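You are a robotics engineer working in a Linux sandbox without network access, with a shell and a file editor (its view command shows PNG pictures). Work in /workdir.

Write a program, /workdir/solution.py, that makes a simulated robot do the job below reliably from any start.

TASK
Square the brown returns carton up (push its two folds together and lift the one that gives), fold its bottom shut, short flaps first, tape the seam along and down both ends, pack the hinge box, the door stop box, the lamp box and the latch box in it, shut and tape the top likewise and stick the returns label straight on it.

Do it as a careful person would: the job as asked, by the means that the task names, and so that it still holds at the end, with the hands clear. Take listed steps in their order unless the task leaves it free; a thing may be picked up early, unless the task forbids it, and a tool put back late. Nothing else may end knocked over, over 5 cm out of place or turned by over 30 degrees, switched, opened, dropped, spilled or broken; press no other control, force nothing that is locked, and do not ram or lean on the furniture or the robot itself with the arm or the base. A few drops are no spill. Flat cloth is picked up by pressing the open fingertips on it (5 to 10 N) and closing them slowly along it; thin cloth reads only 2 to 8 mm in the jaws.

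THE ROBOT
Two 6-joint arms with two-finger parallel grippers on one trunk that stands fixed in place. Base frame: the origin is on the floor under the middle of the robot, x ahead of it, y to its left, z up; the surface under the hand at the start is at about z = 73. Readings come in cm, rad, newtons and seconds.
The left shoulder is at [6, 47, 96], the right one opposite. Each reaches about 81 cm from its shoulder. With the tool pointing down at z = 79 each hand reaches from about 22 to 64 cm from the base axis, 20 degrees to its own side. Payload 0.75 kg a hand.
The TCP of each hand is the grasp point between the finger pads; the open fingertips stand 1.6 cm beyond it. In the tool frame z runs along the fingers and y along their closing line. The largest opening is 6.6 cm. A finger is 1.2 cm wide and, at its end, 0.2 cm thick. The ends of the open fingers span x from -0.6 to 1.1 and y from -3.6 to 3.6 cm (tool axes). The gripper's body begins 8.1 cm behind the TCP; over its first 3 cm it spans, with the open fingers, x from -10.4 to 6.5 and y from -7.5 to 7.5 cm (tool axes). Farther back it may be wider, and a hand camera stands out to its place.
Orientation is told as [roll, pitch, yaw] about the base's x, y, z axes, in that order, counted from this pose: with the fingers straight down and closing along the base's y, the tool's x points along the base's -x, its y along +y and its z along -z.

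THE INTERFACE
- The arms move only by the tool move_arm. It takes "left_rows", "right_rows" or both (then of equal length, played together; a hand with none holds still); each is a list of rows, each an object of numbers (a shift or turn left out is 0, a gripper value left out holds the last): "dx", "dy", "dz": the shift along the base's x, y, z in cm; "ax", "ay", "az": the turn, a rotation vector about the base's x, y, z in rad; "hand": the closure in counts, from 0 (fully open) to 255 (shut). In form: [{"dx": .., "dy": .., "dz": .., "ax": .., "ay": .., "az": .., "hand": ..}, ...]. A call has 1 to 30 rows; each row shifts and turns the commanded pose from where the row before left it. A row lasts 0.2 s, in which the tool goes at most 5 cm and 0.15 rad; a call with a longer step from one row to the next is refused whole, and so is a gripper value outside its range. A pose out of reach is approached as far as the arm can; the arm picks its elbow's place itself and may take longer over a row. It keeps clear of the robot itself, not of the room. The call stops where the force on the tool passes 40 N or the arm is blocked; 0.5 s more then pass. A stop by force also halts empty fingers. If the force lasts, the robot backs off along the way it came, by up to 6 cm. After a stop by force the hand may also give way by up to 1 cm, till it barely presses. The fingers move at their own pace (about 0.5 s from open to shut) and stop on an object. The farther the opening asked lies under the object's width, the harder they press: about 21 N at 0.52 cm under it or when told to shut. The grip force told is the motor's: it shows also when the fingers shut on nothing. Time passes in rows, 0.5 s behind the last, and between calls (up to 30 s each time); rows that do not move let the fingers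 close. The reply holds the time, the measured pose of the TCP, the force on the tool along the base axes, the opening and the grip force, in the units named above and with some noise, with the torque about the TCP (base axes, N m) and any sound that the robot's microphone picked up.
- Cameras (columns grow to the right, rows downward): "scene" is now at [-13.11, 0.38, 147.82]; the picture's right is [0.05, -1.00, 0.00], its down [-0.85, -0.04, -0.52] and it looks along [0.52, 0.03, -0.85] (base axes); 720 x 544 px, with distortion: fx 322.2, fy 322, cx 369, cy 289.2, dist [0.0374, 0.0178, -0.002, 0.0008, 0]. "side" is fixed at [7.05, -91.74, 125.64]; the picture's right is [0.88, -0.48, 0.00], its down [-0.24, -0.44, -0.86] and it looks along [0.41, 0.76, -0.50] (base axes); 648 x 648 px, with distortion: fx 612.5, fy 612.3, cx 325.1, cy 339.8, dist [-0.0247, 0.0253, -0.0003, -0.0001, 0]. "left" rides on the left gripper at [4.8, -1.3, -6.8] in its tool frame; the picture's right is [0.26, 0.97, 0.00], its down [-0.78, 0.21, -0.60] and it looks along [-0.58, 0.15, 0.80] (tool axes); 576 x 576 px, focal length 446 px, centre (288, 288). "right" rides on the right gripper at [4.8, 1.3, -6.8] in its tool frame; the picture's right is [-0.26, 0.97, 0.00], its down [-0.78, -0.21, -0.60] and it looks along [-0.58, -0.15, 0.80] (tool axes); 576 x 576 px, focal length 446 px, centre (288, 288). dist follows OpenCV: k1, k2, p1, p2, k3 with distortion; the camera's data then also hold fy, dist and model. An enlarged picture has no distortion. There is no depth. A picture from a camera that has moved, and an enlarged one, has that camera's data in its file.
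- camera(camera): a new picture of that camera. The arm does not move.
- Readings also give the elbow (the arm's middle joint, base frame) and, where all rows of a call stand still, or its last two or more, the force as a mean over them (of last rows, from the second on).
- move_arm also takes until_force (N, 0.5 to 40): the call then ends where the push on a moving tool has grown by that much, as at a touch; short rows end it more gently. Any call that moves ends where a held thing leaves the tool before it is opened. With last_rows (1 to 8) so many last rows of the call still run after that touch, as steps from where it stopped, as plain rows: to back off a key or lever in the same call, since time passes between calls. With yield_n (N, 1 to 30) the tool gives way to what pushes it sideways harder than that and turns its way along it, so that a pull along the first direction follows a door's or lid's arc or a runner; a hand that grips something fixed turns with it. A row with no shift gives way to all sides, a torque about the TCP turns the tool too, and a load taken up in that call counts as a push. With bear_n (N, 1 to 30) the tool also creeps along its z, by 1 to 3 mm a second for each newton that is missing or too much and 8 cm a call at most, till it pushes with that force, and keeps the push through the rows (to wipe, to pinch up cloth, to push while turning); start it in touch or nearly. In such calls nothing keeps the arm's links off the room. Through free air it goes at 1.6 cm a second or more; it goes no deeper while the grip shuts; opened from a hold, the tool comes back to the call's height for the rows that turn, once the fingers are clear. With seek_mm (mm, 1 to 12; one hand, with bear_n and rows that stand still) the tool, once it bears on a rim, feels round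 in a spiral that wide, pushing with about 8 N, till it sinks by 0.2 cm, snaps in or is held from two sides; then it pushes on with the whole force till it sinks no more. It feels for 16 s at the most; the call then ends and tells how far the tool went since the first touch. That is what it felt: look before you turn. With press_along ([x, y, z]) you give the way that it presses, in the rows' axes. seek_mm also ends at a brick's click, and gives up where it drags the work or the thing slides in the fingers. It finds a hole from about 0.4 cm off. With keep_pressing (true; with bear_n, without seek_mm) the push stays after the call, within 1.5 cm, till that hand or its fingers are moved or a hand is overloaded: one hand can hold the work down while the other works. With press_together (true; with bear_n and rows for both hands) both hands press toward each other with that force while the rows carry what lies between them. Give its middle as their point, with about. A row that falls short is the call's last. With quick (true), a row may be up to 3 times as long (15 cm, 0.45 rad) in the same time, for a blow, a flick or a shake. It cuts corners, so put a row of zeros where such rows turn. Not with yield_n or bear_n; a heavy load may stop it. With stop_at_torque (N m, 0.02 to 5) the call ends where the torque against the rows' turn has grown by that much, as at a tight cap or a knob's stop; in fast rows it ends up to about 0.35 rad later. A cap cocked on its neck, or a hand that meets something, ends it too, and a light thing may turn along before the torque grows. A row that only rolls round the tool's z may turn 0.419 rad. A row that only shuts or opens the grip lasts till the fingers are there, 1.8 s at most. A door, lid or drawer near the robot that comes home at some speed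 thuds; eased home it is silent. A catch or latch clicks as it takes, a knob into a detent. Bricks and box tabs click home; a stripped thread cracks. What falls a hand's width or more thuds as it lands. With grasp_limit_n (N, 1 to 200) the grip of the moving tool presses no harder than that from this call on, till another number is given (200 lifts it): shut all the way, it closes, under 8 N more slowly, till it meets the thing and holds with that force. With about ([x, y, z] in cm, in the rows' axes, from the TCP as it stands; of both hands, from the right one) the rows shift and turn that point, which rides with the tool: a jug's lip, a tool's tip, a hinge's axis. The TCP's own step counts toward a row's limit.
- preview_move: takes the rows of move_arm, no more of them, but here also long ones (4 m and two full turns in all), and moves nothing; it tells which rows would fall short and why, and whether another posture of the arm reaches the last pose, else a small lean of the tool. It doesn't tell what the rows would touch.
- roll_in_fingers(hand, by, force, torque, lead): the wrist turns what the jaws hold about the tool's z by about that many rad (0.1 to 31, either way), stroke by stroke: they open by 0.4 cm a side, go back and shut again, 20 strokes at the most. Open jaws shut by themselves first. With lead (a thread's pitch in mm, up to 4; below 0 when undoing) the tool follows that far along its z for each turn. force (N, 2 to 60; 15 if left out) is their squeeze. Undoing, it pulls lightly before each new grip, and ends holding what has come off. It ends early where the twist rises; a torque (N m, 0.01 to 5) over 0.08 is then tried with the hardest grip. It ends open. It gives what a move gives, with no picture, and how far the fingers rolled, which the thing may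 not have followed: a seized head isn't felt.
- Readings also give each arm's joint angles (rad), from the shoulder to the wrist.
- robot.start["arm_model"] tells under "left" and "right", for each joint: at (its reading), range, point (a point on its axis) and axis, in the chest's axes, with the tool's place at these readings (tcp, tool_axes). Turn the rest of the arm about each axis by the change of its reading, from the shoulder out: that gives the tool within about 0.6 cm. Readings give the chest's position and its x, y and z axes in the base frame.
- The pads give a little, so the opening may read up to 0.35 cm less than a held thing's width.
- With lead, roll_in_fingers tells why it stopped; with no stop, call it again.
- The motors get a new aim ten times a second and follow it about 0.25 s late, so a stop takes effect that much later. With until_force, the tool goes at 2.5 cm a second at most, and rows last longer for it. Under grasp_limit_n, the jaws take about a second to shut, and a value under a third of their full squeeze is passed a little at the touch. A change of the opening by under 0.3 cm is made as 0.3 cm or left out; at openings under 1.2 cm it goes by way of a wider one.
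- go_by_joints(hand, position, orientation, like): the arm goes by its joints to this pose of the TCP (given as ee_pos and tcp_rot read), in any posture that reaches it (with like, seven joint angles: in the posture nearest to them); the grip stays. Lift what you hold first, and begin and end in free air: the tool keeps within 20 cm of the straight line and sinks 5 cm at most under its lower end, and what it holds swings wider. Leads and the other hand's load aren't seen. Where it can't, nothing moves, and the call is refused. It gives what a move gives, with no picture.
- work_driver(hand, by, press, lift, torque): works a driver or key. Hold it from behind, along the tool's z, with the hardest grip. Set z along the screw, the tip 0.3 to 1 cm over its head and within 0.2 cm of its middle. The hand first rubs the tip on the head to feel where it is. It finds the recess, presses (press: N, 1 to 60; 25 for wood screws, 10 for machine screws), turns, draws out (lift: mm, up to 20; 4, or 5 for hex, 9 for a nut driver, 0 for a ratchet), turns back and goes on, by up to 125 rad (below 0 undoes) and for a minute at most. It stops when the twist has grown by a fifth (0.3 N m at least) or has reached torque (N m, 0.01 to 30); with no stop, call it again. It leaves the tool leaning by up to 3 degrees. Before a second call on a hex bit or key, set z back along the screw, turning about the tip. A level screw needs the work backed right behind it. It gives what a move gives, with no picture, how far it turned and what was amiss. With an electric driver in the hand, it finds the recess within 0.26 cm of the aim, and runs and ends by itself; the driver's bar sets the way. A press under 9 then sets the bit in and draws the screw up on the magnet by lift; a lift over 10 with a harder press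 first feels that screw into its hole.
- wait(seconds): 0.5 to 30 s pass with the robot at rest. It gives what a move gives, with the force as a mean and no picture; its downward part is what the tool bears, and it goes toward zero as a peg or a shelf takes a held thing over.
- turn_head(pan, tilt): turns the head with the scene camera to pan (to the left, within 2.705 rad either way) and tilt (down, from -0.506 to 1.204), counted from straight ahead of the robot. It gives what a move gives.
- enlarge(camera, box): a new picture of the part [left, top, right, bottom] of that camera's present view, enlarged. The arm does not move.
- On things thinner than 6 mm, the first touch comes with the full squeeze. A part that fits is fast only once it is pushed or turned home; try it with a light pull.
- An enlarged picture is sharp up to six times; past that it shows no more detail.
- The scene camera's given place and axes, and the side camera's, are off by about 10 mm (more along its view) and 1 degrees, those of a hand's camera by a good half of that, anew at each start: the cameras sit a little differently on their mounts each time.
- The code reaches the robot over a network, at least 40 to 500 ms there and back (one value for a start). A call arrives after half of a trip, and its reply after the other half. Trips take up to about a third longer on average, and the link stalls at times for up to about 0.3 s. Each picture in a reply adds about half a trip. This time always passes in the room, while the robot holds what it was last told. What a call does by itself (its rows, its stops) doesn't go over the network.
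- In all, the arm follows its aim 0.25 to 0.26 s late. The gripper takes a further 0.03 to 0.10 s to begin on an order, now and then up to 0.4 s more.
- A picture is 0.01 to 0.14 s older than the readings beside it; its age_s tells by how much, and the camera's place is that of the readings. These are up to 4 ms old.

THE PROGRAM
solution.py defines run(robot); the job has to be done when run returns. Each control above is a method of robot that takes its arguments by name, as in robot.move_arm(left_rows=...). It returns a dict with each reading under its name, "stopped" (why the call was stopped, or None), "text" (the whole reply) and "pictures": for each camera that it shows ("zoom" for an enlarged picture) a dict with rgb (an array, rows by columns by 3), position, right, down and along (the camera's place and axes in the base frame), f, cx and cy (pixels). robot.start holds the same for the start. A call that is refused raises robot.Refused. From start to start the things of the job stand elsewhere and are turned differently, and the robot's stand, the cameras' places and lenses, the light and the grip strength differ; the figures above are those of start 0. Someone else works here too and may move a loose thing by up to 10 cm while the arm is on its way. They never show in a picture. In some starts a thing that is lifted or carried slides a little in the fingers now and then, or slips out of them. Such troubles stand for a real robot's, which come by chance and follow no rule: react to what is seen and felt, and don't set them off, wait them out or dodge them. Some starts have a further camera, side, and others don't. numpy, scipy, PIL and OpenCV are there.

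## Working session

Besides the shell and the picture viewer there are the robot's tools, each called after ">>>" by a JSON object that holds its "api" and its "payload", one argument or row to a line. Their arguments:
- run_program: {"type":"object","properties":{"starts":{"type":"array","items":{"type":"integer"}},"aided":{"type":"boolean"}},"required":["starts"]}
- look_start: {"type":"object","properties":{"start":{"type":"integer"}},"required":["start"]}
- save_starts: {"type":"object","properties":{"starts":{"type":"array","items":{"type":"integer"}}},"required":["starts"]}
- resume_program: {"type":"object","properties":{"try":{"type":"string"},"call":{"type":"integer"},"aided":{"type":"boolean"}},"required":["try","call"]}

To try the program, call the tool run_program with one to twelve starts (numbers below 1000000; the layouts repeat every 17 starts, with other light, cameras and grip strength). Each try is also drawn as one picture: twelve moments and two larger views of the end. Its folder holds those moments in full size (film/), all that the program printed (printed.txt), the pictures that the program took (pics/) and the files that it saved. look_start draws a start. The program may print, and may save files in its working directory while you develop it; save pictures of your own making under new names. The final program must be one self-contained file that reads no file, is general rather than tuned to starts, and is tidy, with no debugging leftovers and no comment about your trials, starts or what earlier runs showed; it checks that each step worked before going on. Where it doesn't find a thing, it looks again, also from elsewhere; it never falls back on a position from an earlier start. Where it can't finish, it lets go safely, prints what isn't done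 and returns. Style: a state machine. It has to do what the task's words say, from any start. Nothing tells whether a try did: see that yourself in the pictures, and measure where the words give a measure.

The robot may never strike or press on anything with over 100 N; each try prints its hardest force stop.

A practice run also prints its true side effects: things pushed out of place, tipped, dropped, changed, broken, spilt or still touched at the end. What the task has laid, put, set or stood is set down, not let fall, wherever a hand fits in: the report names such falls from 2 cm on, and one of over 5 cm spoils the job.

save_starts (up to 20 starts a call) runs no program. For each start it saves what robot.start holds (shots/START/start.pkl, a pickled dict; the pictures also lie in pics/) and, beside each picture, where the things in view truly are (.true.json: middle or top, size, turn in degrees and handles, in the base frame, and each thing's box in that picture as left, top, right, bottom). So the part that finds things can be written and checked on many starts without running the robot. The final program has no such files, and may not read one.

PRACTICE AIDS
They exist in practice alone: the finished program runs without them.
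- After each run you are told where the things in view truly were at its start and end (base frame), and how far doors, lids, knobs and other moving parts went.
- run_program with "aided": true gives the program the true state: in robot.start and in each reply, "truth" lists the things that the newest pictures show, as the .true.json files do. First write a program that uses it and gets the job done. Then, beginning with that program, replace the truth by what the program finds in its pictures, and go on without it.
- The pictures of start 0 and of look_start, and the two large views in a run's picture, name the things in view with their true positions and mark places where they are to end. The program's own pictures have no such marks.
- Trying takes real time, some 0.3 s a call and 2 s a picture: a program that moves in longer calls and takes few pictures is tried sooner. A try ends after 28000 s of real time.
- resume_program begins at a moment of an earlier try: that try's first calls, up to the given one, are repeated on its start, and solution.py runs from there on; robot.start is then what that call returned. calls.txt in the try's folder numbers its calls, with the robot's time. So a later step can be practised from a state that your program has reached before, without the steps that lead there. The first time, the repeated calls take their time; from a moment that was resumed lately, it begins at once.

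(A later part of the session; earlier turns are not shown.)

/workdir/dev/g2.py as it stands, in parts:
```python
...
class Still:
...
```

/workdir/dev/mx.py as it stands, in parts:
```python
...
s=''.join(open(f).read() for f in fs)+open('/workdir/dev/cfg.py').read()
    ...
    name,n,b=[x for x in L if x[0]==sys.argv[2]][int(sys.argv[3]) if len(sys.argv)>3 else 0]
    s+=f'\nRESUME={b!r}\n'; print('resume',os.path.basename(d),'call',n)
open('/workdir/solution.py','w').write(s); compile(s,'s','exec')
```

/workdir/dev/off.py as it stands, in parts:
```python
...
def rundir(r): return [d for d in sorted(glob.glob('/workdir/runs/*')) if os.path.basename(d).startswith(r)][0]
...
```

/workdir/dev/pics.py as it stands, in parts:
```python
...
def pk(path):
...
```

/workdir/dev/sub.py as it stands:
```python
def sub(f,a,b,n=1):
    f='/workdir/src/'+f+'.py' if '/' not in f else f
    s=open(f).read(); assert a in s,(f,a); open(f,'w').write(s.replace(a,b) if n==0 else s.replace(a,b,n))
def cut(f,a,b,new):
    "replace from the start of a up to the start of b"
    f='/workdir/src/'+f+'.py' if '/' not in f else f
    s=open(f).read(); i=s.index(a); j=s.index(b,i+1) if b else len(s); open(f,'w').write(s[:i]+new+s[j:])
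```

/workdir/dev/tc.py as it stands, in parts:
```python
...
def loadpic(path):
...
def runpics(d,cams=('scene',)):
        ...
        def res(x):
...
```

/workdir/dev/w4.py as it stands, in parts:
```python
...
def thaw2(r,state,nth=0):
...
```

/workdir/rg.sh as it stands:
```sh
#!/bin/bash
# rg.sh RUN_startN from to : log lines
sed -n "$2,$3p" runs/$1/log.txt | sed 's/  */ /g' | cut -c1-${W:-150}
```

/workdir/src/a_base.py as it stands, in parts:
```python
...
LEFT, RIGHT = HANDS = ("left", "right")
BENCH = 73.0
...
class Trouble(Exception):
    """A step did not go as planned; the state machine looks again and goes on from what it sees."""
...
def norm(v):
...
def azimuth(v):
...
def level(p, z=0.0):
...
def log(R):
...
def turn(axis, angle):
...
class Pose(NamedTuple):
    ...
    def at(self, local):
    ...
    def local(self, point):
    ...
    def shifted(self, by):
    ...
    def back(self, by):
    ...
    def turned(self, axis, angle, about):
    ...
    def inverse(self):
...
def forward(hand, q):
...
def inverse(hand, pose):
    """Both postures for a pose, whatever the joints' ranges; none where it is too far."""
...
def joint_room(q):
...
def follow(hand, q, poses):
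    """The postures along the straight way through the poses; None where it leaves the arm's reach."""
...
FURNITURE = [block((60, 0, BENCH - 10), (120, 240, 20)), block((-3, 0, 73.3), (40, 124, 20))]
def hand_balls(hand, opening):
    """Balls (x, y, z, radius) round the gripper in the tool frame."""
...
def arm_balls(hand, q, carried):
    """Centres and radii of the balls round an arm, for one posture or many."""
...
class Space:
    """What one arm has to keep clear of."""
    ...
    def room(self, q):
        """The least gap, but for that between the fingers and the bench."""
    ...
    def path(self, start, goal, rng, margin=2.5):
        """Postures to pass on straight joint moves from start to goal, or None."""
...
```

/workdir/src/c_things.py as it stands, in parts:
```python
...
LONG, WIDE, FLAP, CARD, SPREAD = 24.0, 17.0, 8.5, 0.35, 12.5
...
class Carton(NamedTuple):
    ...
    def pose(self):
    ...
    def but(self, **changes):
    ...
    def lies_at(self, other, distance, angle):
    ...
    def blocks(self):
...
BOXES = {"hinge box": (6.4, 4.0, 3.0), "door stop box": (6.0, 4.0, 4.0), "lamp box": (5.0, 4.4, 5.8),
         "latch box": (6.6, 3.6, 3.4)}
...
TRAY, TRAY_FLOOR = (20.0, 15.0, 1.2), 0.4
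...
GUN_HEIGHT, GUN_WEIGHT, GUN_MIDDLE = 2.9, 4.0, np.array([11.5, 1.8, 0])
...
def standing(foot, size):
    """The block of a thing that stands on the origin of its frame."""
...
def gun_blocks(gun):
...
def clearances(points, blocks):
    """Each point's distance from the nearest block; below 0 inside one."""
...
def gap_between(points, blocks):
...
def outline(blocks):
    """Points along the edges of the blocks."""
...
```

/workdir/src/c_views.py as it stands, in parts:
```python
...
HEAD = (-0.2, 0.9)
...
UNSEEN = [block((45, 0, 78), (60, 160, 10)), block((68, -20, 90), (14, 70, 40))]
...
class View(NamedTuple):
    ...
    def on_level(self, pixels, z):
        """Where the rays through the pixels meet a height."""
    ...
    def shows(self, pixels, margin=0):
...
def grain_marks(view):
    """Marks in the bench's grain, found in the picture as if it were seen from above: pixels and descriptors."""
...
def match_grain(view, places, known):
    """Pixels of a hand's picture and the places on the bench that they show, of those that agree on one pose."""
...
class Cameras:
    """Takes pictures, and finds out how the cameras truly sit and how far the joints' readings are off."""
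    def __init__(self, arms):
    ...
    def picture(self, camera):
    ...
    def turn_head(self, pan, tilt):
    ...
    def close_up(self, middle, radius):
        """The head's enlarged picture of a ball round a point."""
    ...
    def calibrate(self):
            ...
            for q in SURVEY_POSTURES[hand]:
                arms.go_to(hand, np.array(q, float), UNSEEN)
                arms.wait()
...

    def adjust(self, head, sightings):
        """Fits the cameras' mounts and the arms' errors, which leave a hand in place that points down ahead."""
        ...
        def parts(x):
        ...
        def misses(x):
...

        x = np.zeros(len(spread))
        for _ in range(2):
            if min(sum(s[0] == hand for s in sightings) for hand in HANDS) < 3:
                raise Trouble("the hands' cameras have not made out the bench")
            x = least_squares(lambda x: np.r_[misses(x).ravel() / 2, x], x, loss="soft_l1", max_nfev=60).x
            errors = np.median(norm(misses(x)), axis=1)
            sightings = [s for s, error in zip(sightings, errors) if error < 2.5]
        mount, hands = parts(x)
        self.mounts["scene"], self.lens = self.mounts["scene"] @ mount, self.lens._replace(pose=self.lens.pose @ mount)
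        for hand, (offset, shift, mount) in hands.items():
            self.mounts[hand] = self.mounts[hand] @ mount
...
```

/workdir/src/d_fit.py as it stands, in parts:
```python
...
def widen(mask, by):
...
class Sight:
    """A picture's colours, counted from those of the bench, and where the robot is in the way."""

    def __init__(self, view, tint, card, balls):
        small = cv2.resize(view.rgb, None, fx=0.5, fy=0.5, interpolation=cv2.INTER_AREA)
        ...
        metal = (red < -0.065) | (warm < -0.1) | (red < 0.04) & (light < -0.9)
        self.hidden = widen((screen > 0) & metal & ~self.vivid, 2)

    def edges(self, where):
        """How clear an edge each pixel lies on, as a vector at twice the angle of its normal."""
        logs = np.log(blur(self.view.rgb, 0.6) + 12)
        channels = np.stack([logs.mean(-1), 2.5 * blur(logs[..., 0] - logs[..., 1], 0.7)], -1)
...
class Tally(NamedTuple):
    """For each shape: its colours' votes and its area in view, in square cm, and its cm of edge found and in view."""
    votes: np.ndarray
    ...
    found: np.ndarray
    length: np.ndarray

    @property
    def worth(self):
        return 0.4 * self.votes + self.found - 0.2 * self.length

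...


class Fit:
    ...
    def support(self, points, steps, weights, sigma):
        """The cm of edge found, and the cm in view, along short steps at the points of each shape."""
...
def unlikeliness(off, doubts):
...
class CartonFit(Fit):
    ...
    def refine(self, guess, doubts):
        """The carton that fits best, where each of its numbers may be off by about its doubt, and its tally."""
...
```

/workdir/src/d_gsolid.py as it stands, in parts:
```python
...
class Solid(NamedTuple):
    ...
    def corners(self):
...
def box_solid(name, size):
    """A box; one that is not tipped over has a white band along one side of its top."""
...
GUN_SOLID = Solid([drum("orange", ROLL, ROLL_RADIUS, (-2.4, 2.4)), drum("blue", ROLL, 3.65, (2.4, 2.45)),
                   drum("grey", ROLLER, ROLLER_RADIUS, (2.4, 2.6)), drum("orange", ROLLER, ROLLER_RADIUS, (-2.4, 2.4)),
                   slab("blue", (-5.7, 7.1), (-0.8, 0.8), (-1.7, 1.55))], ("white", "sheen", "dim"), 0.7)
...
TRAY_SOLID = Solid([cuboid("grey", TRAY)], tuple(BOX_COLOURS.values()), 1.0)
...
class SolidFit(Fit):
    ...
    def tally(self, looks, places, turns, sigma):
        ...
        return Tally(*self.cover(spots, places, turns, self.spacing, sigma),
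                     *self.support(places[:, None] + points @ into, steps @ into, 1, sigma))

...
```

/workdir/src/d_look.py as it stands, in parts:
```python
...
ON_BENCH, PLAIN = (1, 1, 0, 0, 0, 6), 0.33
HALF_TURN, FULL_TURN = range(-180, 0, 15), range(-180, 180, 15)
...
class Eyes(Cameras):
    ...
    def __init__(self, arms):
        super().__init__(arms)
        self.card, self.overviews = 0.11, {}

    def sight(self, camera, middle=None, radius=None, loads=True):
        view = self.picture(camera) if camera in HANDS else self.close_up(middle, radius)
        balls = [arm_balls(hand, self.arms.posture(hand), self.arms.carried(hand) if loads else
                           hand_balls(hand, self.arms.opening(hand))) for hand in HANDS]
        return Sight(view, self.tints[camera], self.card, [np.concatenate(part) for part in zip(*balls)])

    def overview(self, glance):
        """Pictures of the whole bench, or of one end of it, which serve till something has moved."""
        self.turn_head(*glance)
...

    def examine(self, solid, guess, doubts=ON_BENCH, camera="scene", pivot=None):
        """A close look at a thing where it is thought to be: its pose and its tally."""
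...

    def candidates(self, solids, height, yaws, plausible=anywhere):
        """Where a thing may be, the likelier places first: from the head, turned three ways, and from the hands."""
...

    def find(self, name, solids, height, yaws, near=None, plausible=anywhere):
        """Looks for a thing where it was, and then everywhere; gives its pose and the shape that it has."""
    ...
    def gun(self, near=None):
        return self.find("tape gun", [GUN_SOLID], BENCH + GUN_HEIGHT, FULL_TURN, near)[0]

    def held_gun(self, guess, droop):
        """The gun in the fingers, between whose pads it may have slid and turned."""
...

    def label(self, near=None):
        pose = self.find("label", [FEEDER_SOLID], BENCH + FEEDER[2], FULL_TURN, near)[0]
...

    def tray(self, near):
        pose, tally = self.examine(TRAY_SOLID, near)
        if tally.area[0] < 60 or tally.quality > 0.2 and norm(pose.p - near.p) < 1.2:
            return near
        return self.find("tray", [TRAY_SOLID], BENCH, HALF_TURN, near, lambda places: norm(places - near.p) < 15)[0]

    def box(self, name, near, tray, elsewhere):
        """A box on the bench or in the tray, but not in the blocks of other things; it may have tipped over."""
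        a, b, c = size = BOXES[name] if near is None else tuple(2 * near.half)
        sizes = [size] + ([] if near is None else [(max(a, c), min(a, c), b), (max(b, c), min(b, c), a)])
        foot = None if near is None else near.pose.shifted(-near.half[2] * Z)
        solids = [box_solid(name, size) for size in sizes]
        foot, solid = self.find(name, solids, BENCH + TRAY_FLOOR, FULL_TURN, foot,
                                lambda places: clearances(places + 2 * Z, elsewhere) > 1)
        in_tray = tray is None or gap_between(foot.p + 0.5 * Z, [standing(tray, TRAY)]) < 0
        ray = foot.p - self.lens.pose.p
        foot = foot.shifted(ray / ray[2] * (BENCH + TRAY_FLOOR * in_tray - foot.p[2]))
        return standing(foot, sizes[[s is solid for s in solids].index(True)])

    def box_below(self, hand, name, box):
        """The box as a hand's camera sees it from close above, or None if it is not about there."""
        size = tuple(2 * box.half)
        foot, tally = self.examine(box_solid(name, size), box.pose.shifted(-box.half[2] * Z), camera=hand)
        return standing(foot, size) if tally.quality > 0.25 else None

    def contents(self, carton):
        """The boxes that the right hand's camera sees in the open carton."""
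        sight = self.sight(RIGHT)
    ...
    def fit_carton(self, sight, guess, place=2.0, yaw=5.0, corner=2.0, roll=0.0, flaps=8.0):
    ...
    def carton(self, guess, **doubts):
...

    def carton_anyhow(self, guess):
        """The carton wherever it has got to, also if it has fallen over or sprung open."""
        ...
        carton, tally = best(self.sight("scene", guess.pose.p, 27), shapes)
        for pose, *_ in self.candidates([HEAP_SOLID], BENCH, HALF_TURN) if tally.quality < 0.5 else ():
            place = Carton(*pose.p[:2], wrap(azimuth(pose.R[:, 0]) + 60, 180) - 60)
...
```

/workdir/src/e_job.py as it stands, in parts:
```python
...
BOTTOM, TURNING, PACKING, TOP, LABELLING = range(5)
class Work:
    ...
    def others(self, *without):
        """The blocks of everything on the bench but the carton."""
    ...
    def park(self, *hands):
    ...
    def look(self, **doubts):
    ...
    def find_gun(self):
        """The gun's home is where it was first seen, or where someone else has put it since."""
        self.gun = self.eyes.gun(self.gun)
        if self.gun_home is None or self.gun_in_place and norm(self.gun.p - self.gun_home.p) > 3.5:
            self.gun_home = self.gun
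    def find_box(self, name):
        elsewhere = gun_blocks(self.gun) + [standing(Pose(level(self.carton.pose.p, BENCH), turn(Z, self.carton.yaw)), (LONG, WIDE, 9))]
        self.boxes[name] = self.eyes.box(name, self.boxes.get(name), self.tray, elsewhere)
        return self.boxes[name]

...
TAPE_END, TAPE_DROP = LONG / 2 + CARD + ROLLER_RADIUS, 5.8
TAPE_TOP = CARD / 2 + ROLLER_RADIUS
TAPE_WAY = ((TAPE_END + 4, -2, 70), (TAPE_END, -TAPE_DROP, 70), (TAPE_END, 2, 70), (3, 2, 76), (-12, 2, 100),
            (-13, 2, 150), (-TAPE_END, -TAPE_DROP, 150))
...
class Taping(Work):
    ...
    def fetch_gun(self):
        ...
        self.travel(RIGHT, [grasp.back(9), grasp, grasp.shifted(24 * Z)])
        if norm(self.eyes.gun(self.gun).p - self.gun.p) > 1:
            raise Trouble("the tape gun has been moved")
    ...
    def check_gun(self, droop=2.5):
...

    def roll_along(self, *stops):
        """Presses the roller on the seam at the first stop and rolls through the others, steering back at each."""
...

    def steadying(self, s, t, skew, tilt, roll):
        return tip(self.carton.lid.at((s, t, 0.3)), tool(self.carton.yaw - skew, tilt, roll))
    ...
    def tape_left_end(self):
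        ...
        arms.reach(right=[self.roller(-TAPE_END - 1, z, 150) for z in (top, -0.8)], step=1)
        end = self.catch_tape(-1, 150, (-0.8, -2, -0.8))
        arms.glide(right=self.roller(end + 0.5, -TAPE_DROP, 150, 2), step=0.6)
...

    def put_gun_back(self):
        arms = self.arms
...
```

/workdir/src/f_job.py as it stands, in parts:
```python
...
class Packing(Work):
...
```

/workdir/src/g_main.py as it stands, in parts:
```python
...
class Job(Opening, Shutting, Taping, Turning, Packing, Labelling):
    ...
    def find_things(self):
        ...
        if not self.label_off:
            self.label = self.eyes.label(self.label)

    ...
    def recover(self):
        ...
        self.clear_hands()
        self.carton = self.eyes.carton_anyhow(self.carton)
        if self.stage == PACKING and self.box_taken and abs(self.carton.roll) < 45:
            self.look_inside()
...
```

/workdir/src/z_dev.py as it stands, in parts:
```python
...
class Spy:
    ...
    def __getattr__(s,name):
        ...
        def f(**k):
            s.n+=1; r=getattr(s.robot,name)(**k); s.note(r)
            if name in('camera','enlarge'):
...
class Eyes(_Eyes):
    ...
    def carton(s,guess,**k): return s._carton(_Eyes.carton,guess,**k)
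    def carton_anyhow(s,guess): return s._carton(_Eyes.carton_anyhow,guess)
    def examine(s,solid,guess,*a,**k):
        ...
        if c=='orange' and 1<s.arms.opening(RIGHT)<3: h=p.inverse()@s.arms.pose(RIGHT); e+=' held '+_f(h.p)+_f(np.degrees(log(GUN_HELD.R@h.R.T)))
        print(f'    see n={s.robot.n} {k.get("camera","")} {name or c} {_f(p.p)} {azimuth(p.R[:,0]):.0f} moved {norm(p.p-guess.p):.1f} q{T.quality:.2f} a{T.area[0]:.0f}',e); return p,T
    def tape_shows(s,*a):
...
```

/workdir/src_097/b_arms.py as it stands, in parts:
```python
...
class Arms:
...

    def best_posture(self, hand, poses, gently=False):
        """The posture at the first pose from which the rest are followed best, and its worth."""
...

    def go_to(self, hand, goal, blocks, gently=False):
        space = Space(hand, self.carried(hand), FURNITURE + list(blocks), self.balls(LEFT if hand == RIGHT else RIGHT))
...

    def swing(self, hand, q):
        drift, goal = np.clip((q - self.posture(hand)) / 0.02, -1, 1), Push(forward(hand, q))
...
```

```bash
cd /workdir
python3 - <<'EOF'
exec(open('/workdir/dev/sub.py').read())
sub('/workdir/dev/mx.py',"print('resume',os.path.basename(d),'call',n)","t=[l for l in open(d+'/log.txt') if l.startswith(f'== {name} n={n} ')][0].split('t=')[1].strip(); print('resume',os.path.basename(d),'spy',n,'t',t,[l.strip() for l in open(d+'/calls.txt') if abs(float(l.split()[1])-float(t))<.75 and abs(int(l.split()[0])-n)<12])")
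sub('z_dev',"s.n+=1; r=getattr(s.robot,name)(**k); s.note(r)","""try: r=getattr(s.robot,name)(**k)
            except s.Refused as e: print('   ! refused',name,str(e)[:150]); raise
            s.n+=1; s.note(r)""")
EOF
sed -n '765,778p' runs/099_start3/calls.txt | tr '\n' ';'; cat > dev/w7.py <<'EOF'
__name__='x'; exec(open('/workdir/dev/w4.py').read())
np.set_printoptions(precision=2)
for r,n in (('099_start3',778),('099_start1',None)):
    St=pk(rundir(r)+'/states.pkl'); R=[x for x in St if x[0]=='recover']
    i=[k for k,x in enumerate(R) if n is None or x[1]==n][0]
    j=thaw2(r,'recover',i); a=j.arms; name=j.due; box=j.boxes[name]; way=j.way_in(box,j.box_taken)
    goal=a.best_posture(RIGHT,way,True)[0]; q=a.posture(RIGHT); print(r,'from',q,a.pose(RIGHT).p,'to',goal,'taken',j.box_taken.p,azimuth(j.box_taken.R[:,0]))
    sp=Space(RIGHT,a.carried(RIGHT),FURNITURE+j.others(name)+j.carton.blocks(),a.balls(LEFT))
    print(' room',sp.room(q),sp.room(goal)); 
    for m in(2.5,1.2):
        p=sp.path(q,goal,a.rng,m); print(' ',m,p)
EOF
python3 dev/w7.py
```

```text
765 1090.0 s camera;766 1091.2 s move_arm;767 1092.0 s move_arm;768 1092.8 s move_arm;769 1094.1 s move_arm;770 1094.9 s move_arm;771 1095.6 s move_arm;772 1097.8 s move_arm;773 1099.6 s move_arm;774 1101.0 s go_by_joints;775 1102.4 s go_by_joints;776 1106.8 s move_arm;777 1109.9 s move_arm;778 1110.7 s move_arm;099_start3 from [ 0.86  0.57  1.34 -1.25  0.51  1.78] [55.49 -3.47 99.17] to [ 0.45  0.07  1.88 -2.54 -1.07  1.11] taken [34.31 -3.81 75.4 ] 119.94571843614771
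 room 9.223970824238762 4.001103664511567
  2.5 [array([ 0.45,  0.07,  1.88, -2.54, -1.07,  1.11])]
  1.2 [array([ 0.45,  0.07,  1.88, -2.54, -1.07,  1.11])]
099_start1 from [ 0.88  0.51  1.46 -1.24  0.48  1.8 ] [52.46 -4.85 98.08] to [ 0.45  0.03  1.94 -2.53 -1.05  1.1 ] taken [31.96 -6.57 75.4 ] 119.48622065915231
 room 8.211343228691693 4.198114041257898
  2.5 [array([ 0.45,  0.03,  1.94, -2.53, -1.05,  1.1 ])]
  1.2 [array([ 0.45,  0.03,  1.94, -2.53, -1.05,  1.1 ])]
```

```bash
cd /workdir && cat > dev/w8.py <<'EOF'
import os; os.environ['OMP_NUM_THREADS']='1'
exec(open('/workdir/dev/g2.py').read())
np.set_printoptions(precision=1)
for r in sys.argv[1:]:
  d=rundir(r); P=[(f,s) for f,s in runpics(d,('scene','left','right')) if s['state']=='survey']
  E=[i for i,(f,s) in enumerate(P) if s['call']=='enlarge']
  for k in range(0,len(E),8):
    def view(f,s):
        a=Arms(Still(s['reply'])); return Cameras(a).view(s['args']['camera'],loadpic(f)),a
    tiles=[view(*P[i])[0] for i in E[k:k+8]]
    marks=[grain_marks(t) for t in tiles]
    places=np.concatenate([t.on_level(p,BENCH) for t,(p,_) in zip(tiles,marks)])
    _,once=np.unique((places[:,:2]/0.3).round(),axis=0,return_index=True)
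    places,known=places[once],np.concatenate([d for _,d in marks])[once]; out=[]; res=[]
    for f,s in P[E[k+7]+1:E[k+7]+13]:
        h=s['args']['camera']; v,a=view(f,s); m=match_grain(v,places,known)
        pixels,desc=grain_marks(v); near=np.flatnonzero(v.shows(v.pixels(places),-60))
        pairs=[(x.queryIdx,near[x.trainIdx]) for x,b in cv2.BFMatcher().knnMatch(desc,known[near],2) if x.distance<.82*b.distance]
        pairs=np.array([(i,j) for i,j in pairs if norm(v.on_level(pixels[i],BENCH)-places[j])<10],int)
        ag=cv2.findHomography(places[pairs[:,1],:2],pixels[pairs[:,0]],cv2.RANSAC,2.5)[1].sum() if len(pairs)>5 else 0
        res.append(f'{h[0]}{len(pairs)}/{ag}')
    print(r,len(places),*res)
EOF
python3 dev/w8.py 099_start14 099_start0 099_start2 099_start3 099_start6 099_start8 099_start15 099_start1; grep -a -h calibrated runs/099*/log.txt | cut -c15-
```

```text
099_start14 6925 l197/167 l172/137 l253/165 l279/112 l410/262 l312/271 r320/244 r201/78 r207/177 r290/176 r132/88 r169/122
099_start14 6982 l217/184 l185/148 l253/176 l293/95 l423/260 l329/285 r318/238 r189/98 r224/190 r304/184 r128/81 r172/114
099_start0 7023 l235/121 l358/235 l252/164 l333/144 l384/309 l378/332 r423/254 r370/233 r258/218 r432/247 r233/186 r324/189
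099_start2 8206 l236/213 l240/204 l239/198 l380/145 l393/304 l396/352 r129/96 r106/75 r137/107 r237/161 r135/100 r171/114
099_start3 8438 l226/173 l232/161 l350/225 l437/224 l418/281 l255/221 r362/209 r306/195 r176/135 r456/285 r271/233 r179/128
099_start6 7845 l130/76 l184/113 l238/99 l353/165 l411/226 l294/261 r490/303 r255/148 r215/181 r423/287 r178/117 r195/156
099_start8 6711 l184/159 l293/246 l197/149 l332/159 l357/269 l376/283 r323/208 r207/180 r259/202 r241/182 r131/74 r204/161
099_start15 6308 l247/173 l214/168 l296/156 l314/143 l371/257 l299/239 r327/177 r251/196 r174/129 r375/184 r194/134 r188/145
099_start1 6219 l318/205 l261/207 l289/190 l380/194 l441/274 l343/325 r290/157 r256/104 r179/145 r342/206 r110/89 r162/132
 [ 0.6 -0.1 -0.2 -2.   1.3  1.9] [ 0.1 -0.3 -0.3 -0.2  0.7 -0.3] ['(0.10 0.22 4.87)', '(0.13 0.22 5.01)', '(0.14 0.25 4.59)']
 [ 0.   0.   0.2 -0.6 -1.5  1.6] [-0.6 -0.1  0.2  2.6 -1.7  1.4] ['(0.12 0.23 4.90)', '(0.12 0.23 4.84)', '(0.14 0.25 4.88)']
 [-0.5 -0.1 -0.2  1.6 -2.  -2.7] [-0.3 -0.  -0.   0.9  0.7  0.3] ['(0.13 0.25 4.82)', '(0.14 0.25 4.85)', '(0.17 0.27 4.72)']
 [ 1.5  0.2  0.2 -4.   0.8  1. ] [ 0.6  1.  -0.  -2.6 -5.   2.1] ['(0.11 0.21 4.98)', '(0.13 0.24 4.89)', '(0.14 0.24 4.73)']
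 [ 0.6 -0.2  0.1 -2.5  0.3  0.3] [-0.4 -0.6  0.1  2.1 -2.2  2.4] ['(0.25 0.29 4.96)', '(0.11 0.23 4.88)', '(0.14 0.25 4.86)']
 [-0.1 -0.3  0.1  0.6 -0.1 -0.8] [ 0.   0.  -0.  -0.4  0.8 -0.7] ['(0.11 0.25 4.87)', '(0.16 0.36 4.81)', '(0.15 0.27 4.81)']
 [-0.7 -0.1 -0.4  2.4 -2.1 -1.6] [ 0.3 -0.2  0.1 -0.7 -1.1  0.9] ['(0.13 0.25 4.97)', '(0.12 0.24 4.81)', '(0.18 0.26 4.96)']
 [ 0.   0.1 -0.4 -0.1  2.  -2.2] [-0.9 -0.3 -0.1  3.4  1.2  1.3] ['(0.12 0.23 4.95)', '(0.15 0.26 4.80)', '(0.16 0.25 4.89)']
```

```bash
cd /workdir && cat > dev/w9.py <<'EOF'
import os; os.environ['OMP_NUM_THREADS']='1'
exec(open('/workdir/dev/g2.py').read())
np.set_printoptions(precision=1)
_ls=least_squares
def least_squares(f,x,**k):
    r=_ls(f,x,**k); e=np.median(norm(2*r.fun[:-len(x)].reshape(-1,30,2)),1); print('   nfev',r.nfev,'cost',round(r.cost),e,'x',r.x[:6]); return r
for r in sys.argv[1:]:
  d=rundir(r); P=[(f,s) for f,s in runpics(d,('scene','left','right')) if s['state']=='survey']
  E=[i for i,(f,s) in enumerate(P) if s['call']=='enlarge']
  for k in range(0,len(E),8):
    def view(f,s):
        a=Arms(Still(s['reply'])); return Cameras(a).view(s['args']['camera'],loadpic(f)),a
    tiles=[view(*P[i])[0] for i in E[k:k+8]]
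    marks=[grain_marks(t) for t in tiles]
    places=np.concatenate([t.on_level(p,BENCH) for t,(p,_) in zip(tiles,marks)])
    _,once=np.unique((places[:,:2]/0.3).round(),axis=0,return_index=True)
    places,known=places[once],np.concatenate([d for _,d in marks])[once]; out=[]
    for f,s in P[E[k+7]+1:E[k+7]+13]:
        h=s['args']['camera']; v,a=view(f,s); m=match_grain(v,places,known)
        if m: out.append((h,a.posture(h),v._replace(rgb=None),*m))
    c=Cameras(a); c.lens=tiles[0]; print(r,k)
    try: c.adjust(tiles[0].pose,out)
    except Trouble as t: print(t)
EOF
python3 dev/w9.py 099_start14 099_start6 099_start2 099_start0
```

```text
099_start14 0
   nfev 25 cost 1809 [ 0.9  1.5  0.8 19.   1.6  1.7 23.7 57.5  1.   6.1  0.9  3.5] x [-0.6  0.8  0.8  0.1  2.  -0.7]
the hands' cameras have not made out the bench
099_start14 8
   nfev 14 cost 36 [0.4 0.6 0.6 0.8 0.7 0.4 0.3 0.5 0.4 0.4 0.6 0.3] x [ 1.4  0.2  1.   0.1  0.8 -0.8]
   nfev 4 cost 36 [0.4 0.6 0.6 0.8 0.7 0.4 0.3 0.5 0.4 0.4 0.6 0.3] x [ 1.4  0.2  1.   0.1  0.8 -0.8]
099_start6 0
   nfev 12 cost 340 [ 1.   1.1  1.3 19.7  1.1  1.2  0.4  0.5  0.5  0.6  0.5  0.6] x [-1.2 -0.4 -0.3 -0.2  0.7  0.3]
   nfev 5 cost 38 [0.5 0.6 0.8 0.5 0.5 0.4 0.5 0.5 0.4 0.6 0.5] x [-0.9 -0.8 -0.4 -0.3  0.5  0.4]
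099_start2 0
   nfev 15 cost 52 [0.4 0.7 0.8 0.6 0.5 0.6 0.7 0.9 1.  0.6 0.7 0.9] x [ 0.5  0.   0.2 -0.9  0.9 -0.2]
   nfev 5 cost 52 [0.4 0.7 0.8 0.6 0.5 0.6 0.7 0.9 1.  0.6 0.7 0.9] x [ 0.5  0.   0.2 -0.9  0.9 -0.2]
099_start0 0
   nfev 12 cost 38 [0.3 0.5 0.5 0.4 0.5 0.5 0.7 0.7 0.9 0.6 0.9 0.7] x [ 0.9  0.5 -0.2  0.3  0.5 -0.7]
   nfev 3 cost 38 [0.3 0.5 0.5 0.4 0.5 0.5 0.7 0.7 0.9 0.6 0.9 0.7] x [ 0.9  0.5 -0.2  0.3  0.5 -0.7]
```

```bash
cd /workdir && python3 - <<'EOF'
import glob,re
for d in sorted(glob.glob('runs/099*')):
    for seg in open(d+'/log.txt').read().split('\n== '):
        if seg.startswith('tape_left_end'):
            print(d[9:],''.join('|' if l.startswith('    see') else ('r'*l.count('rip')+'S'*l.count('snap')+' ') if l.startswith('   !') else '' for l in seg.split('\n')))
        if seg.startswith('check_tape'):
            print('     ',*[l.strip() for l in seg.split('\n') if l.startswith('    tape')])
EOF
```

```text
start0 |rr |r |r ||r S 
      tape (34 35 36) tape (33 0 1 21 20 19 19 20 20 20 18 16 15 13 13)
start0 |rr |r |r ||r r S 
      tape (32 34 35) tape (34 33 33 21 20 19 21 21 21 20 17 15 15 14 13)
start0 |rr |r |r ||r rrS S  
start1 |rr |r |r ||r r S 
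      tape (32 33 34) tape (30 29 28 21 20 19 19 18 18 18 16 15 13 12 11)
start1 |rr |r |r ||r rrS S 
      tape (34 33 33) tape (31 31 30 22 22 21 22 22 21 20 20 19 18 16 16)
start14 |rr |r |r ||r r S 
      tape (32 33 33) tape (30 29 29 21 21 20 22 21 20 17 15 14 13 12 11)
start15 |r r |rr |r ||r r S 
      tape (33 33 34) tape (28 27 27 20 19 19 19 17 15 14 12 11 10 9 8)
start15 |rr |r |r ||r rrS S 
      tape (35 35 33) tape (27 26 26 22 21 21 21 20 19 18 17 15 14 13 12)
start2 |r |rr |r ||rr r S 
      tape (32 33 33) tape (28 27 25 25 25 24 23 22 21 20 20 18 16 15 13)
start3 |rr |r |r ||r r S 
      tape (32 33 34) tape (35 32 31 22 21 22 22 22 20 18 16 15 14 13 13)
start6 |S |rr |r |
start6 |rr |r |r ||r r S 
      tape (31 32 33) tape (29 27 27 21 20 19 19 18 16 15 14 13 11 9 8)
start6 |rr |r |r ||rr rrS rS 
      tape (32 32 31) tape (25 25 26 23 22 21 21 20 20 18 18 17 16 15 14)
start8 |r |rr |r ||r r S 
      tape (31 33 34) tape (28 28 27 22 20 19 20 19 17 16 14 13 11 10 9)
start8 |rr |r |r ||r rrS S  
     
     
     
     
```

```bash
cd /workdir && cp -r src src_099 && python3 - <<'EOF'
exec(open('dev/sub.py').read())
# calibration: drop the worst sighting till all agree
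cut('c_views','''        x = np.zeros(len(spread))
        for _ in range(2):''','''        mount, hands = parts(x)''','''        x = np.zeros(len(spread))
        while True:
            if min(sum(s[0] == hand for s in sightings) for hand in HANDS) < 4:
                raise Trouble("the hands' cameras have not made out the bench")
            x = least_squares(lambda x: np.r_[misses(x).ravel() / 2, x], x, loss="soft_l1", max_nfev=60).x
            errors = np.median(norm(misses(x)), axis=1)
            if errors.max() < 2:
                break
            del sightings[errors.argmax()]
''')
# travel: other postures, and no stops where the wrist is straight
cut('b_arms','    def best_posture(','    def go_to(','''    def postures_for(self, hand, poses, gently):
        """The postures at the first pose from which the rest can be followed, the best one first."""
        rated, now = [], self.posture(hand)
        for q in inverse(hand, poses[0]):
            way = follow(hand, q, poses[1:])
            if way is not None and joint_room(way).min() > 0:
                jump = abs(np.diff(way, axis=0)).max(initial=0)
                effort = abs(q - now).sum() + 3 * (q[4] * now[4] < 0) * gently
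                rated.append((min(joint_room(way).min(), 0.4) - 0.3 * max(jump - 0.3, 0) - (0.06 if gently else 0.02) * effort, q))
        return [q for _, q in sorted(rated, key=lambda r: -r[0])]

    def travel(self, hand, poses, blocks, gently=False):
        """Takes a hand round the blocks to the first pose, in a posture that suits the later ones."""
        poses = [poses] if isinstance(poses, Pose) else poses
        goals = self.postures_for(hand, poses, gently)
        if not goals:
            raise Trouble(f"the {hand} arm has no posture for {poses[0].p.round()}")
        self.go_to(hand, goals, blocks, gently)

''')
cut('b_arms','    def go_to(','    def swing(','''    def go_to(self, hand, goals, blocks, gently=False):
        space = Space(hand, self.carried(hand), FURNITURE + list(blocks), self.balls(LEFT if hand == RIGHT else RIGHT))
        self.bias[hand] = np.zeros(3)
        for goal, margin in itertools.product(goals, (2.5, 1.2, 4)):
            path = space.path(self.posture(hand), goal, self.rng, margin)
            try:
                if path is not None:
                    return self.pass_through(hand, path, gently)
            except Refusal:
                continue
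        raise Trouble(f"the {hand} arm has no free way to {forward(hand, goal).p.round()}")

    def pass_through(self, hand, path, gently):
        for start, end in zip([self.posture(hand)] + path, path):
            way = np.linspace(start, end, int(abs(end - start).max() / 0.1) + 2)
            if gently and abs(way[:, 4]).min() > 0.2:
                self.glide(**{hand: [forward(hand, q) for q in way[1:]]}, step=4, twist=0.12)
                continue
            stops = np.linspace(start, end, int(abs(end - start).max() / (0.6 if gently else 1.3)) + 2)[1:-1]
            for q in [*stops[abs(stops[:, 4]) > 0.25], end]:
                self.swing(hand, q)

''')
sub('c_views','arms.go_to(hand, np.array(q, float), UNSEEN)','arms.go_to(hand, [np.array(q, float)], UNSEEN)')
# vision
sub('d_fit','def __init__(self, view, tint, card, balls):','def __init__(self, view, tint, card, balls, carton=None):')
sub('d_fit','''        self.hidden = widen((screen > 0) & metal & ~self.vivid, 2)
''','''        self.hidden = widen((screen > 0) & metal & ~self.vivid, 2)
        if carton is not None and view.pose.local(outline(carton.blocks()))[:, 2].min() > 3:
            cv2.fillConvexPoly(screen, cv2.convexHull(view.pixels(outline(carton.blocks())).astype(np.int32)), 2)
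            self.hidden |= (screen == 2) & (self.shades["orange"] < 0.5) & ~self.vivid & ~metal
''')
sub('d_fit','''    length: np.ndarray

''','''    length: np.ndarray
    whole: float = 0.0

''')
sub('d_fit','''"""For each shape: its colours' votes and its area in view, in square cm, and its cm of edge found and in view."""''','''"""For each shape: its colours' votes and its area in view (square cm), its cm of edge found and in view, its whole area."""''')
sub('d_gsolid','''                     *self.support(places[:, None] + points @ into, steps @ into, 1, sigma))''','''                     *self.support(places[:, None] + points @ into, steps @ into, 1, sigma),
                     sum(map(len, spots.values())) * self.spacing ** 2)''')
sub('d_look','''        self.card, self.overviews = 0.11, {}
''','''        self.card, self.overviews, self.screen = 0.11, {}, None
''')
cut('d_look','    def sight(','    def overview(','''    def sight(self, camera, middle=None, radius=None, loads=True):
        """A new picture; the arms may be in the way, and so may the carton while it is set as a screen."""
        view = self.picture(camera) if camera in HANDS else self.close_up(middle, radius)
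        balls = [arm_balls(hand, self.arms.posture(hand), self.arms.carried(hand) if loads else
                           hand_balls(hand, self.arms.opening(hand))) for hand in HANDS]
        return Sight(view, self.tints[camera], self.card, [np.concatenate(part) for part in zip(*balls)], self.screen)

''')
cut('d_look','    def examine(','    def candidates(','''    def examine(self, solid, guess, doubts=ON_BENCH, camera="scene", pivot=None, turns=(0,)):
        """A close look at a thing where it is thought to be: its pose and its tally."""
        low, high = solid.corners.min(0), solid.corners.max(0)
        sight = self.sight(camera, guess.at((low + high) / 2), norm(high - low) / 2 + 3, loads=False)
        fit, pivot = SolidFit(sight, solid, self.rng), (low + high) / 2 if pivot is None else pivot
        return max((fit.refine(guess.turned(Z, angle, guess.p), doubts, pivot) for angle in turns), key=lambda found: found[1].worth[0])

''')
cut('d_look','    def find(','    def held_gun(','''    def find(self, name, solids, height, yaws, near=None, plausible=anywhere, carton=None, turns=(0,)):
        """Looks for a thing where it was, and then everywhere; gives its pose and the shape that it has."""
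        self.screen = carton
        try:
            for guess, solid, camera in itertools.chain([(near, solids[0], "scene")] * (near is not None),
                                                        self.candidates(solids, height, yaws, plausible)):
                pose, tally = self.examine(solid, guess, camera=camera, turns=turns)
                stayed = near is not None and norm(pose.p - near.p) < 0.8
                if tally.quality > (0.6 if guess is near and not stayed else PLAIN) and tally.area[0] > (0.15 if stayed else 0.5) * tally.whole:
                    return pose, solid
        finally:
            self.screen = None
            self.turn_head(*HEAD)
        raise Trouble(f"the {name} is nowhere to be seen")

    def gun(self, near, carton):
        return self.find("tape gun", [GUN_SOLID], BENCH + GUN_HEIGHT, FULL_TURN, near, lambda places: places[:, 1] < 10, carton)[0]

''')
sub('d_look','def label(self, near=None):','def label(self, near, carton):')
sub('d_look','FULL_TURN, near)[0]\n        return self.loose_label','FULL_TURN, near, carton=carton)[0]\n        return self.loose_label')
cut('d_look','    def tray(','    def box_below(','''    def tray(self, near):
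        """The tray where it was, unless it plainly stands elsewhere; the boxes and the carton may hide most of it."""
        pose, tally = self.examine(TRAY_SOLID, near)
        if tally.quality < 0.2 or norm(pose.p - near.p) > 1.2:
            for guess, _, camera in self.candidates([TRAY_SOLID], BENCH, HALF_TURN, lambda places: norm(places - near.p) < 15):
                pose, tally = self.examine(TRAY_SOLID, guess, camera=camera)
                if tally.quality > PLAIN and tally.area[0] > 0.4 * tally.whole:
                    near = pose
                    break
            self.turn_head(*HEAD)
        return near

    def box(self, name, near, tray, carton, gun):
        """A box on the bench or in the tray, but not in the carton or on the tape gun; it may have tipped over."""
        a, b, c = size = BOXES[name] if near is None else tuple(2 * near.half)
        sizes = [size] + ([] if near is None else [(max(a, c), min(a, c), b), (max(b, c), min(b, c), a)])
        foot = None if near is None else near.pose.shifted(-near.half[2] * Z)
        solids = [box_solid(name, size) for size in sizes]
        elsewhere = gun_blocks(gun) + [standing(Pose(level(carton.pose.p, BENCH), turn(Z, carton.yaw)), (LONG, WIDE, 9))]
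        foot, solid = self.find(name, solids, BENCH + TRAY_FLOOR, FULL_TURN, foot,
                                lambda places: clearances(places + 2 * Z, elsewhere) > 1, carton, (0, 180))
        in_tray = tray is None or gap_between(foot.p + 0.5 * Z, [standing(tray, TRAY)]) < 0
        ray = foot.p - self.lens.pose.p
        foot = foot.shifted(ray / ray[2] * (BENCH + TRAY_FLOOR * in_tray - foot.p[2]))
        return standing(foot, sizes[[s is solid for s in solids].index(True)])

''')
cut('d_look','    def carton_anyhow(','        for pose, *_ in','''    def carton_anyhow(self, guess, rolls, may_spring):
        """The carton wherever it has got to, also if it has fallen over or its flaps have sprung back."""
        def best(sight, guesses):
            fits = [self.fit_carton(sight, c, 4, 15, 10 if may_spring else 2, 0, 25 * may_spring) for c in guesses]
            return max(fits, key=lambda fit: fit[1].worth[0] - 4 * unlikeliness(np.subtract(fit[0], guess)[3:9], 25))

        shapes = [guess.but(roll=roll) for roll in rolls]
        if may_spring:
            sprung = ((0, 0, 0), (0, 0, 50), (0, 55, 90), (55, 55, 90))
            shapes += [guess.but(roll=0, near=a, far=b, left=c, right=c) for a, b, c in sprung]
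        if guess.corner < 80:
            shapes += [guess.but(roll=90, corner=a, near=0, far=0) for a in (2, 15)]
        carton, tally = best(self.sight("scene", guess.pose.p, 27), shapes)
''')
sub('e_job','self.gun = self.eyes.gun(self.gun)\n','self.gun = self.eyes.gun(self.gun, self.carton)\n')
sub('e_job','norm(self.eyes.gun(self.gun).p','norm(self.eyes.gun(self.gun, self.carton).p')
cut('e_job','        elsewhere = gun_blocks','        return self.boxes[name]','''        self.boxes[name] = self.eyes.box(name, self.boxes.get(name), self.tray, self.carton, self.gun)
''')
sub('f_job','self.eyes.label(self.label)','self.eyes.label(self.label, self.carton)')
sub('g_main','self.eyes.label(self.label)','self.eyes.label(self.label, self.carton)')
sub('g_main','''        self.carton = self.eyes.carton_anyhow(self.carton)
''','''        rolls = (0,) if self.stage >= TOP else (0, 90, -90, 180)
        self.carton = self.eyes.carton_anyhow(self.carton, rolls, self.stage in (BOTTOM, TOP))
''')
sub('z_dev','def carton_anyhow(s,guess): return s._carton(_Eyes.carton_anyhow,guess)','def carton_anyhow(s,guess,*a): return s._carton(_Eyes.carton_anyhow,guess,*a)')
sub('z_dev','a{T.area[0]:.0f}','a{T.area[0]:.0f}/{T.whole:.0f}')
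# taping
cut('e_job','    def roll_along(','    def steadying(','''    def draw_tape(self, first, again, trouble):
        """Takes the roller along a way, and back and forth deeper each time till tape is heard being drawn.

        The ways are made for a depth, which takes up the play of the gun in the fingers; gives the depth that served.
        """
        for depth in np.arange(0, 3.1, 0.6):
            self.arms.heard()
            self.arms.glide(right=(again if depth else first)(depth), step=0.6)
            if "rip" in self.arms.heard():
                return depth
        raise Trouble(f"the tape has not caught on the {trouble}")

    def roll_along(self, *stops):
        """Presses the roller on the seam at the first stop and rolls through the others, steering back at each."""
        arms, (s, lean) = self.arms, stops[0]
        push = self.roller(s, TAPE_TOP, lean, 0, 5)
        top = TAPE_TOP + arms.press(RIGHT, *push).p[2] - push.pose.p[2]
        for leg in zip(stops, stops[1:]):
            def way(depth):
                return [self.roller(s, top - depth / 3, lean, -1, 5) for s, lean in leg]

            arms.steer(RIGHT, self.carton.m)
            top -= self.draw_tape(lambda depth: way(depth)[1:], way, "top") / 3
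            self.check_gun()
        return top

    def rub_wall(self, end, lean, depth, heights):
        """Rubs tape on an end wall through the heights, from the last of which it goes back; gives the depth."""
        def way(more):
            return [self.roller(end * (TAPE_END - depth - more), z, lean, -2.5 * end) for z in heights]

        return depth + self.draw_tape(way, way, "wall")

    def tape_right_end(self):
        """Starts the tape low on the right wall and draws it up, over the edge and along the first part of the seam."""
        arms = self.arms
        self.travel(RIGHT, [self.roller(*stop).pose for stop in TAPE_WAY], gently=True)
        before = self.look(place=1, yaw=3, corner=1, flaps=2)
        for gap, droop in ((3, 8), (1.5, 2.5)):
            self.check_gun(droop)
            arms.reach(right=self.roller(TAPE_END + gap, -3.5, 70))
        depth = self.rub_wall(1, 70, 0.6, (-3.5, -TAPE_DROP))
        depth = self.rub_wall(1, 70, depth + 0.3, (-TAPE_DROP, -3, 0))
        arms.glide(right=[self.roller(TAPE_END - min(depth, 1.5), TAPE_TOP + 1.2, 70), self.roller(11, TAPE_TOP + 1.2, 72)], step=0.6)
        if not self.look(place=2, yaw=4, corner=1, flaps=2).lies_at(before, 4, 10):
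            raise Trouble("the tape gun has pushed the carton away")
        self.check_gun()
        arms.reach(right=self.roller(10.8, TAPE_TOP + 1.2, 72), step=0.8)
        self.roll_along((10.8, 72), (7, 74), (3, 76))
        self.look(place=2, yaw=4, corner=1, flaps=2)
        return self.tape_left_end

''')
cut('e_job','        end = self.catch_tape(-1','    def put_gun_back(','''        depth = self.rub_wall(-1, 150, 0.5, (-0.5, -2.5))
        self.rub_wall(-1, 150, depth + 0.5, (-1.5, -TAPE_DROP))
        self.carton, self.taped = self.carton.but(near=89, far=89), True
        arms.glide(right=[self.roller(*stop) for stop in TAPE_AWAY], step=1.5)
        return self.let_go

    def let_go(self):
        self.arms.rise(LEFT, 6)
        self.park(LEFT)
        return self.return_gun

''')
EOF
grep -n "def blocks" -B2 -A8 src/c_things.py; grep -n "best_posture\|catch_tape" src/*.py
```

```text
75-                      self.other_near, self.other_left, self.other_right, self.far, self.near, self.left, self.right)
76-
77:    def blocks(self):
78-        return [Block(Pose(p, R), half) for p, R, half in zip(*carton_panels(np.array(self)), PANEL_HALVES)]
79-
80-    def wall(self, side):
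81-        return self.blocks()[side].pose
82-
83-    def flap(self, side):
84-        return self.blocks()[4 + side].pose
85-
```

```bash
cd /workdir && ls && wc -l src/*.py && cat dev/cfg.py && cat dev/mx.py && python3 dev/mx.py && python3 -m py_compile solution.py && echo ok; python3 -c "import pyflakes" 
```

```text
dev
last.sh
lg.sh
logs.sh
mont.py
pics
rg.sh
rs.sh
runs
shots
sm.sh
solution.py
src
src_087
src_097
src_099
start0
v
   336 src/a_base.py
   309 src/b_arms.py
   160 src/c_things.py
   193 src/c_views.py
   172 src/d_fit.py
   141 src/d_gsolid.py
   189 src/d_look.py
   692 src/e_job.py
   349 src/f_job.py
   131 src/g_main.py
   145 src/z_dev.py
  2817 total
STOP=None; LOOPS=14; RECOVER=True; TROUBLES=7
# mx.py [RUN STATE [NTH]] : solution.py = src/* + dev/cfg.py; with RUN, prepared for resuming at that state. EYES=1 uses the real eyes
import sys,glob,pickle,os
fs=[f for f in sorted(glob.glob('/workdir/src/*.py'))]
s=''.join(open(f).read() for f in fs)+open('/workdir/dev/cfg.py').read()
if len(sys.argv)>2:
    d=[d for d in sorted(glob.glob('/workdir/runs/*')) if os.path.basename(d).startswith(sys.argv[1])][0]; L=[]
    with open(d+'/states.pkl','rb') as f:
        while True:
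            try: L.append(pickle.load(f))
            except EOFError: break
    name,n,b=[x for x in L if x[0]==sys.argv[2]][int(sys.argv[3]) if len(sys.argv)>3 else 0]
    s+=f'\nRESUME={b!r}\n'; t=[l for l in open(d+'/log.txt') if l.startswith(f'== {name} n={n} ')][0].split('t=')[1].strip(); print('resume',os.path.basename(d),'spy',n,'t',t,[l.strip() for l in open(d+'/calls.txt') if abs(float(l.split()[1])-float(t))<.75 and abs(int(l.split()[0])-n)<12])
open('/workdir/solution.py','w').write(s); compile(s,'s','exec')
okTraceback (most recent call last):
  File "<string>", line 1, in <module>
    import pyflakes
ModuleNotFoundError: No module named 'pyflakes'
```

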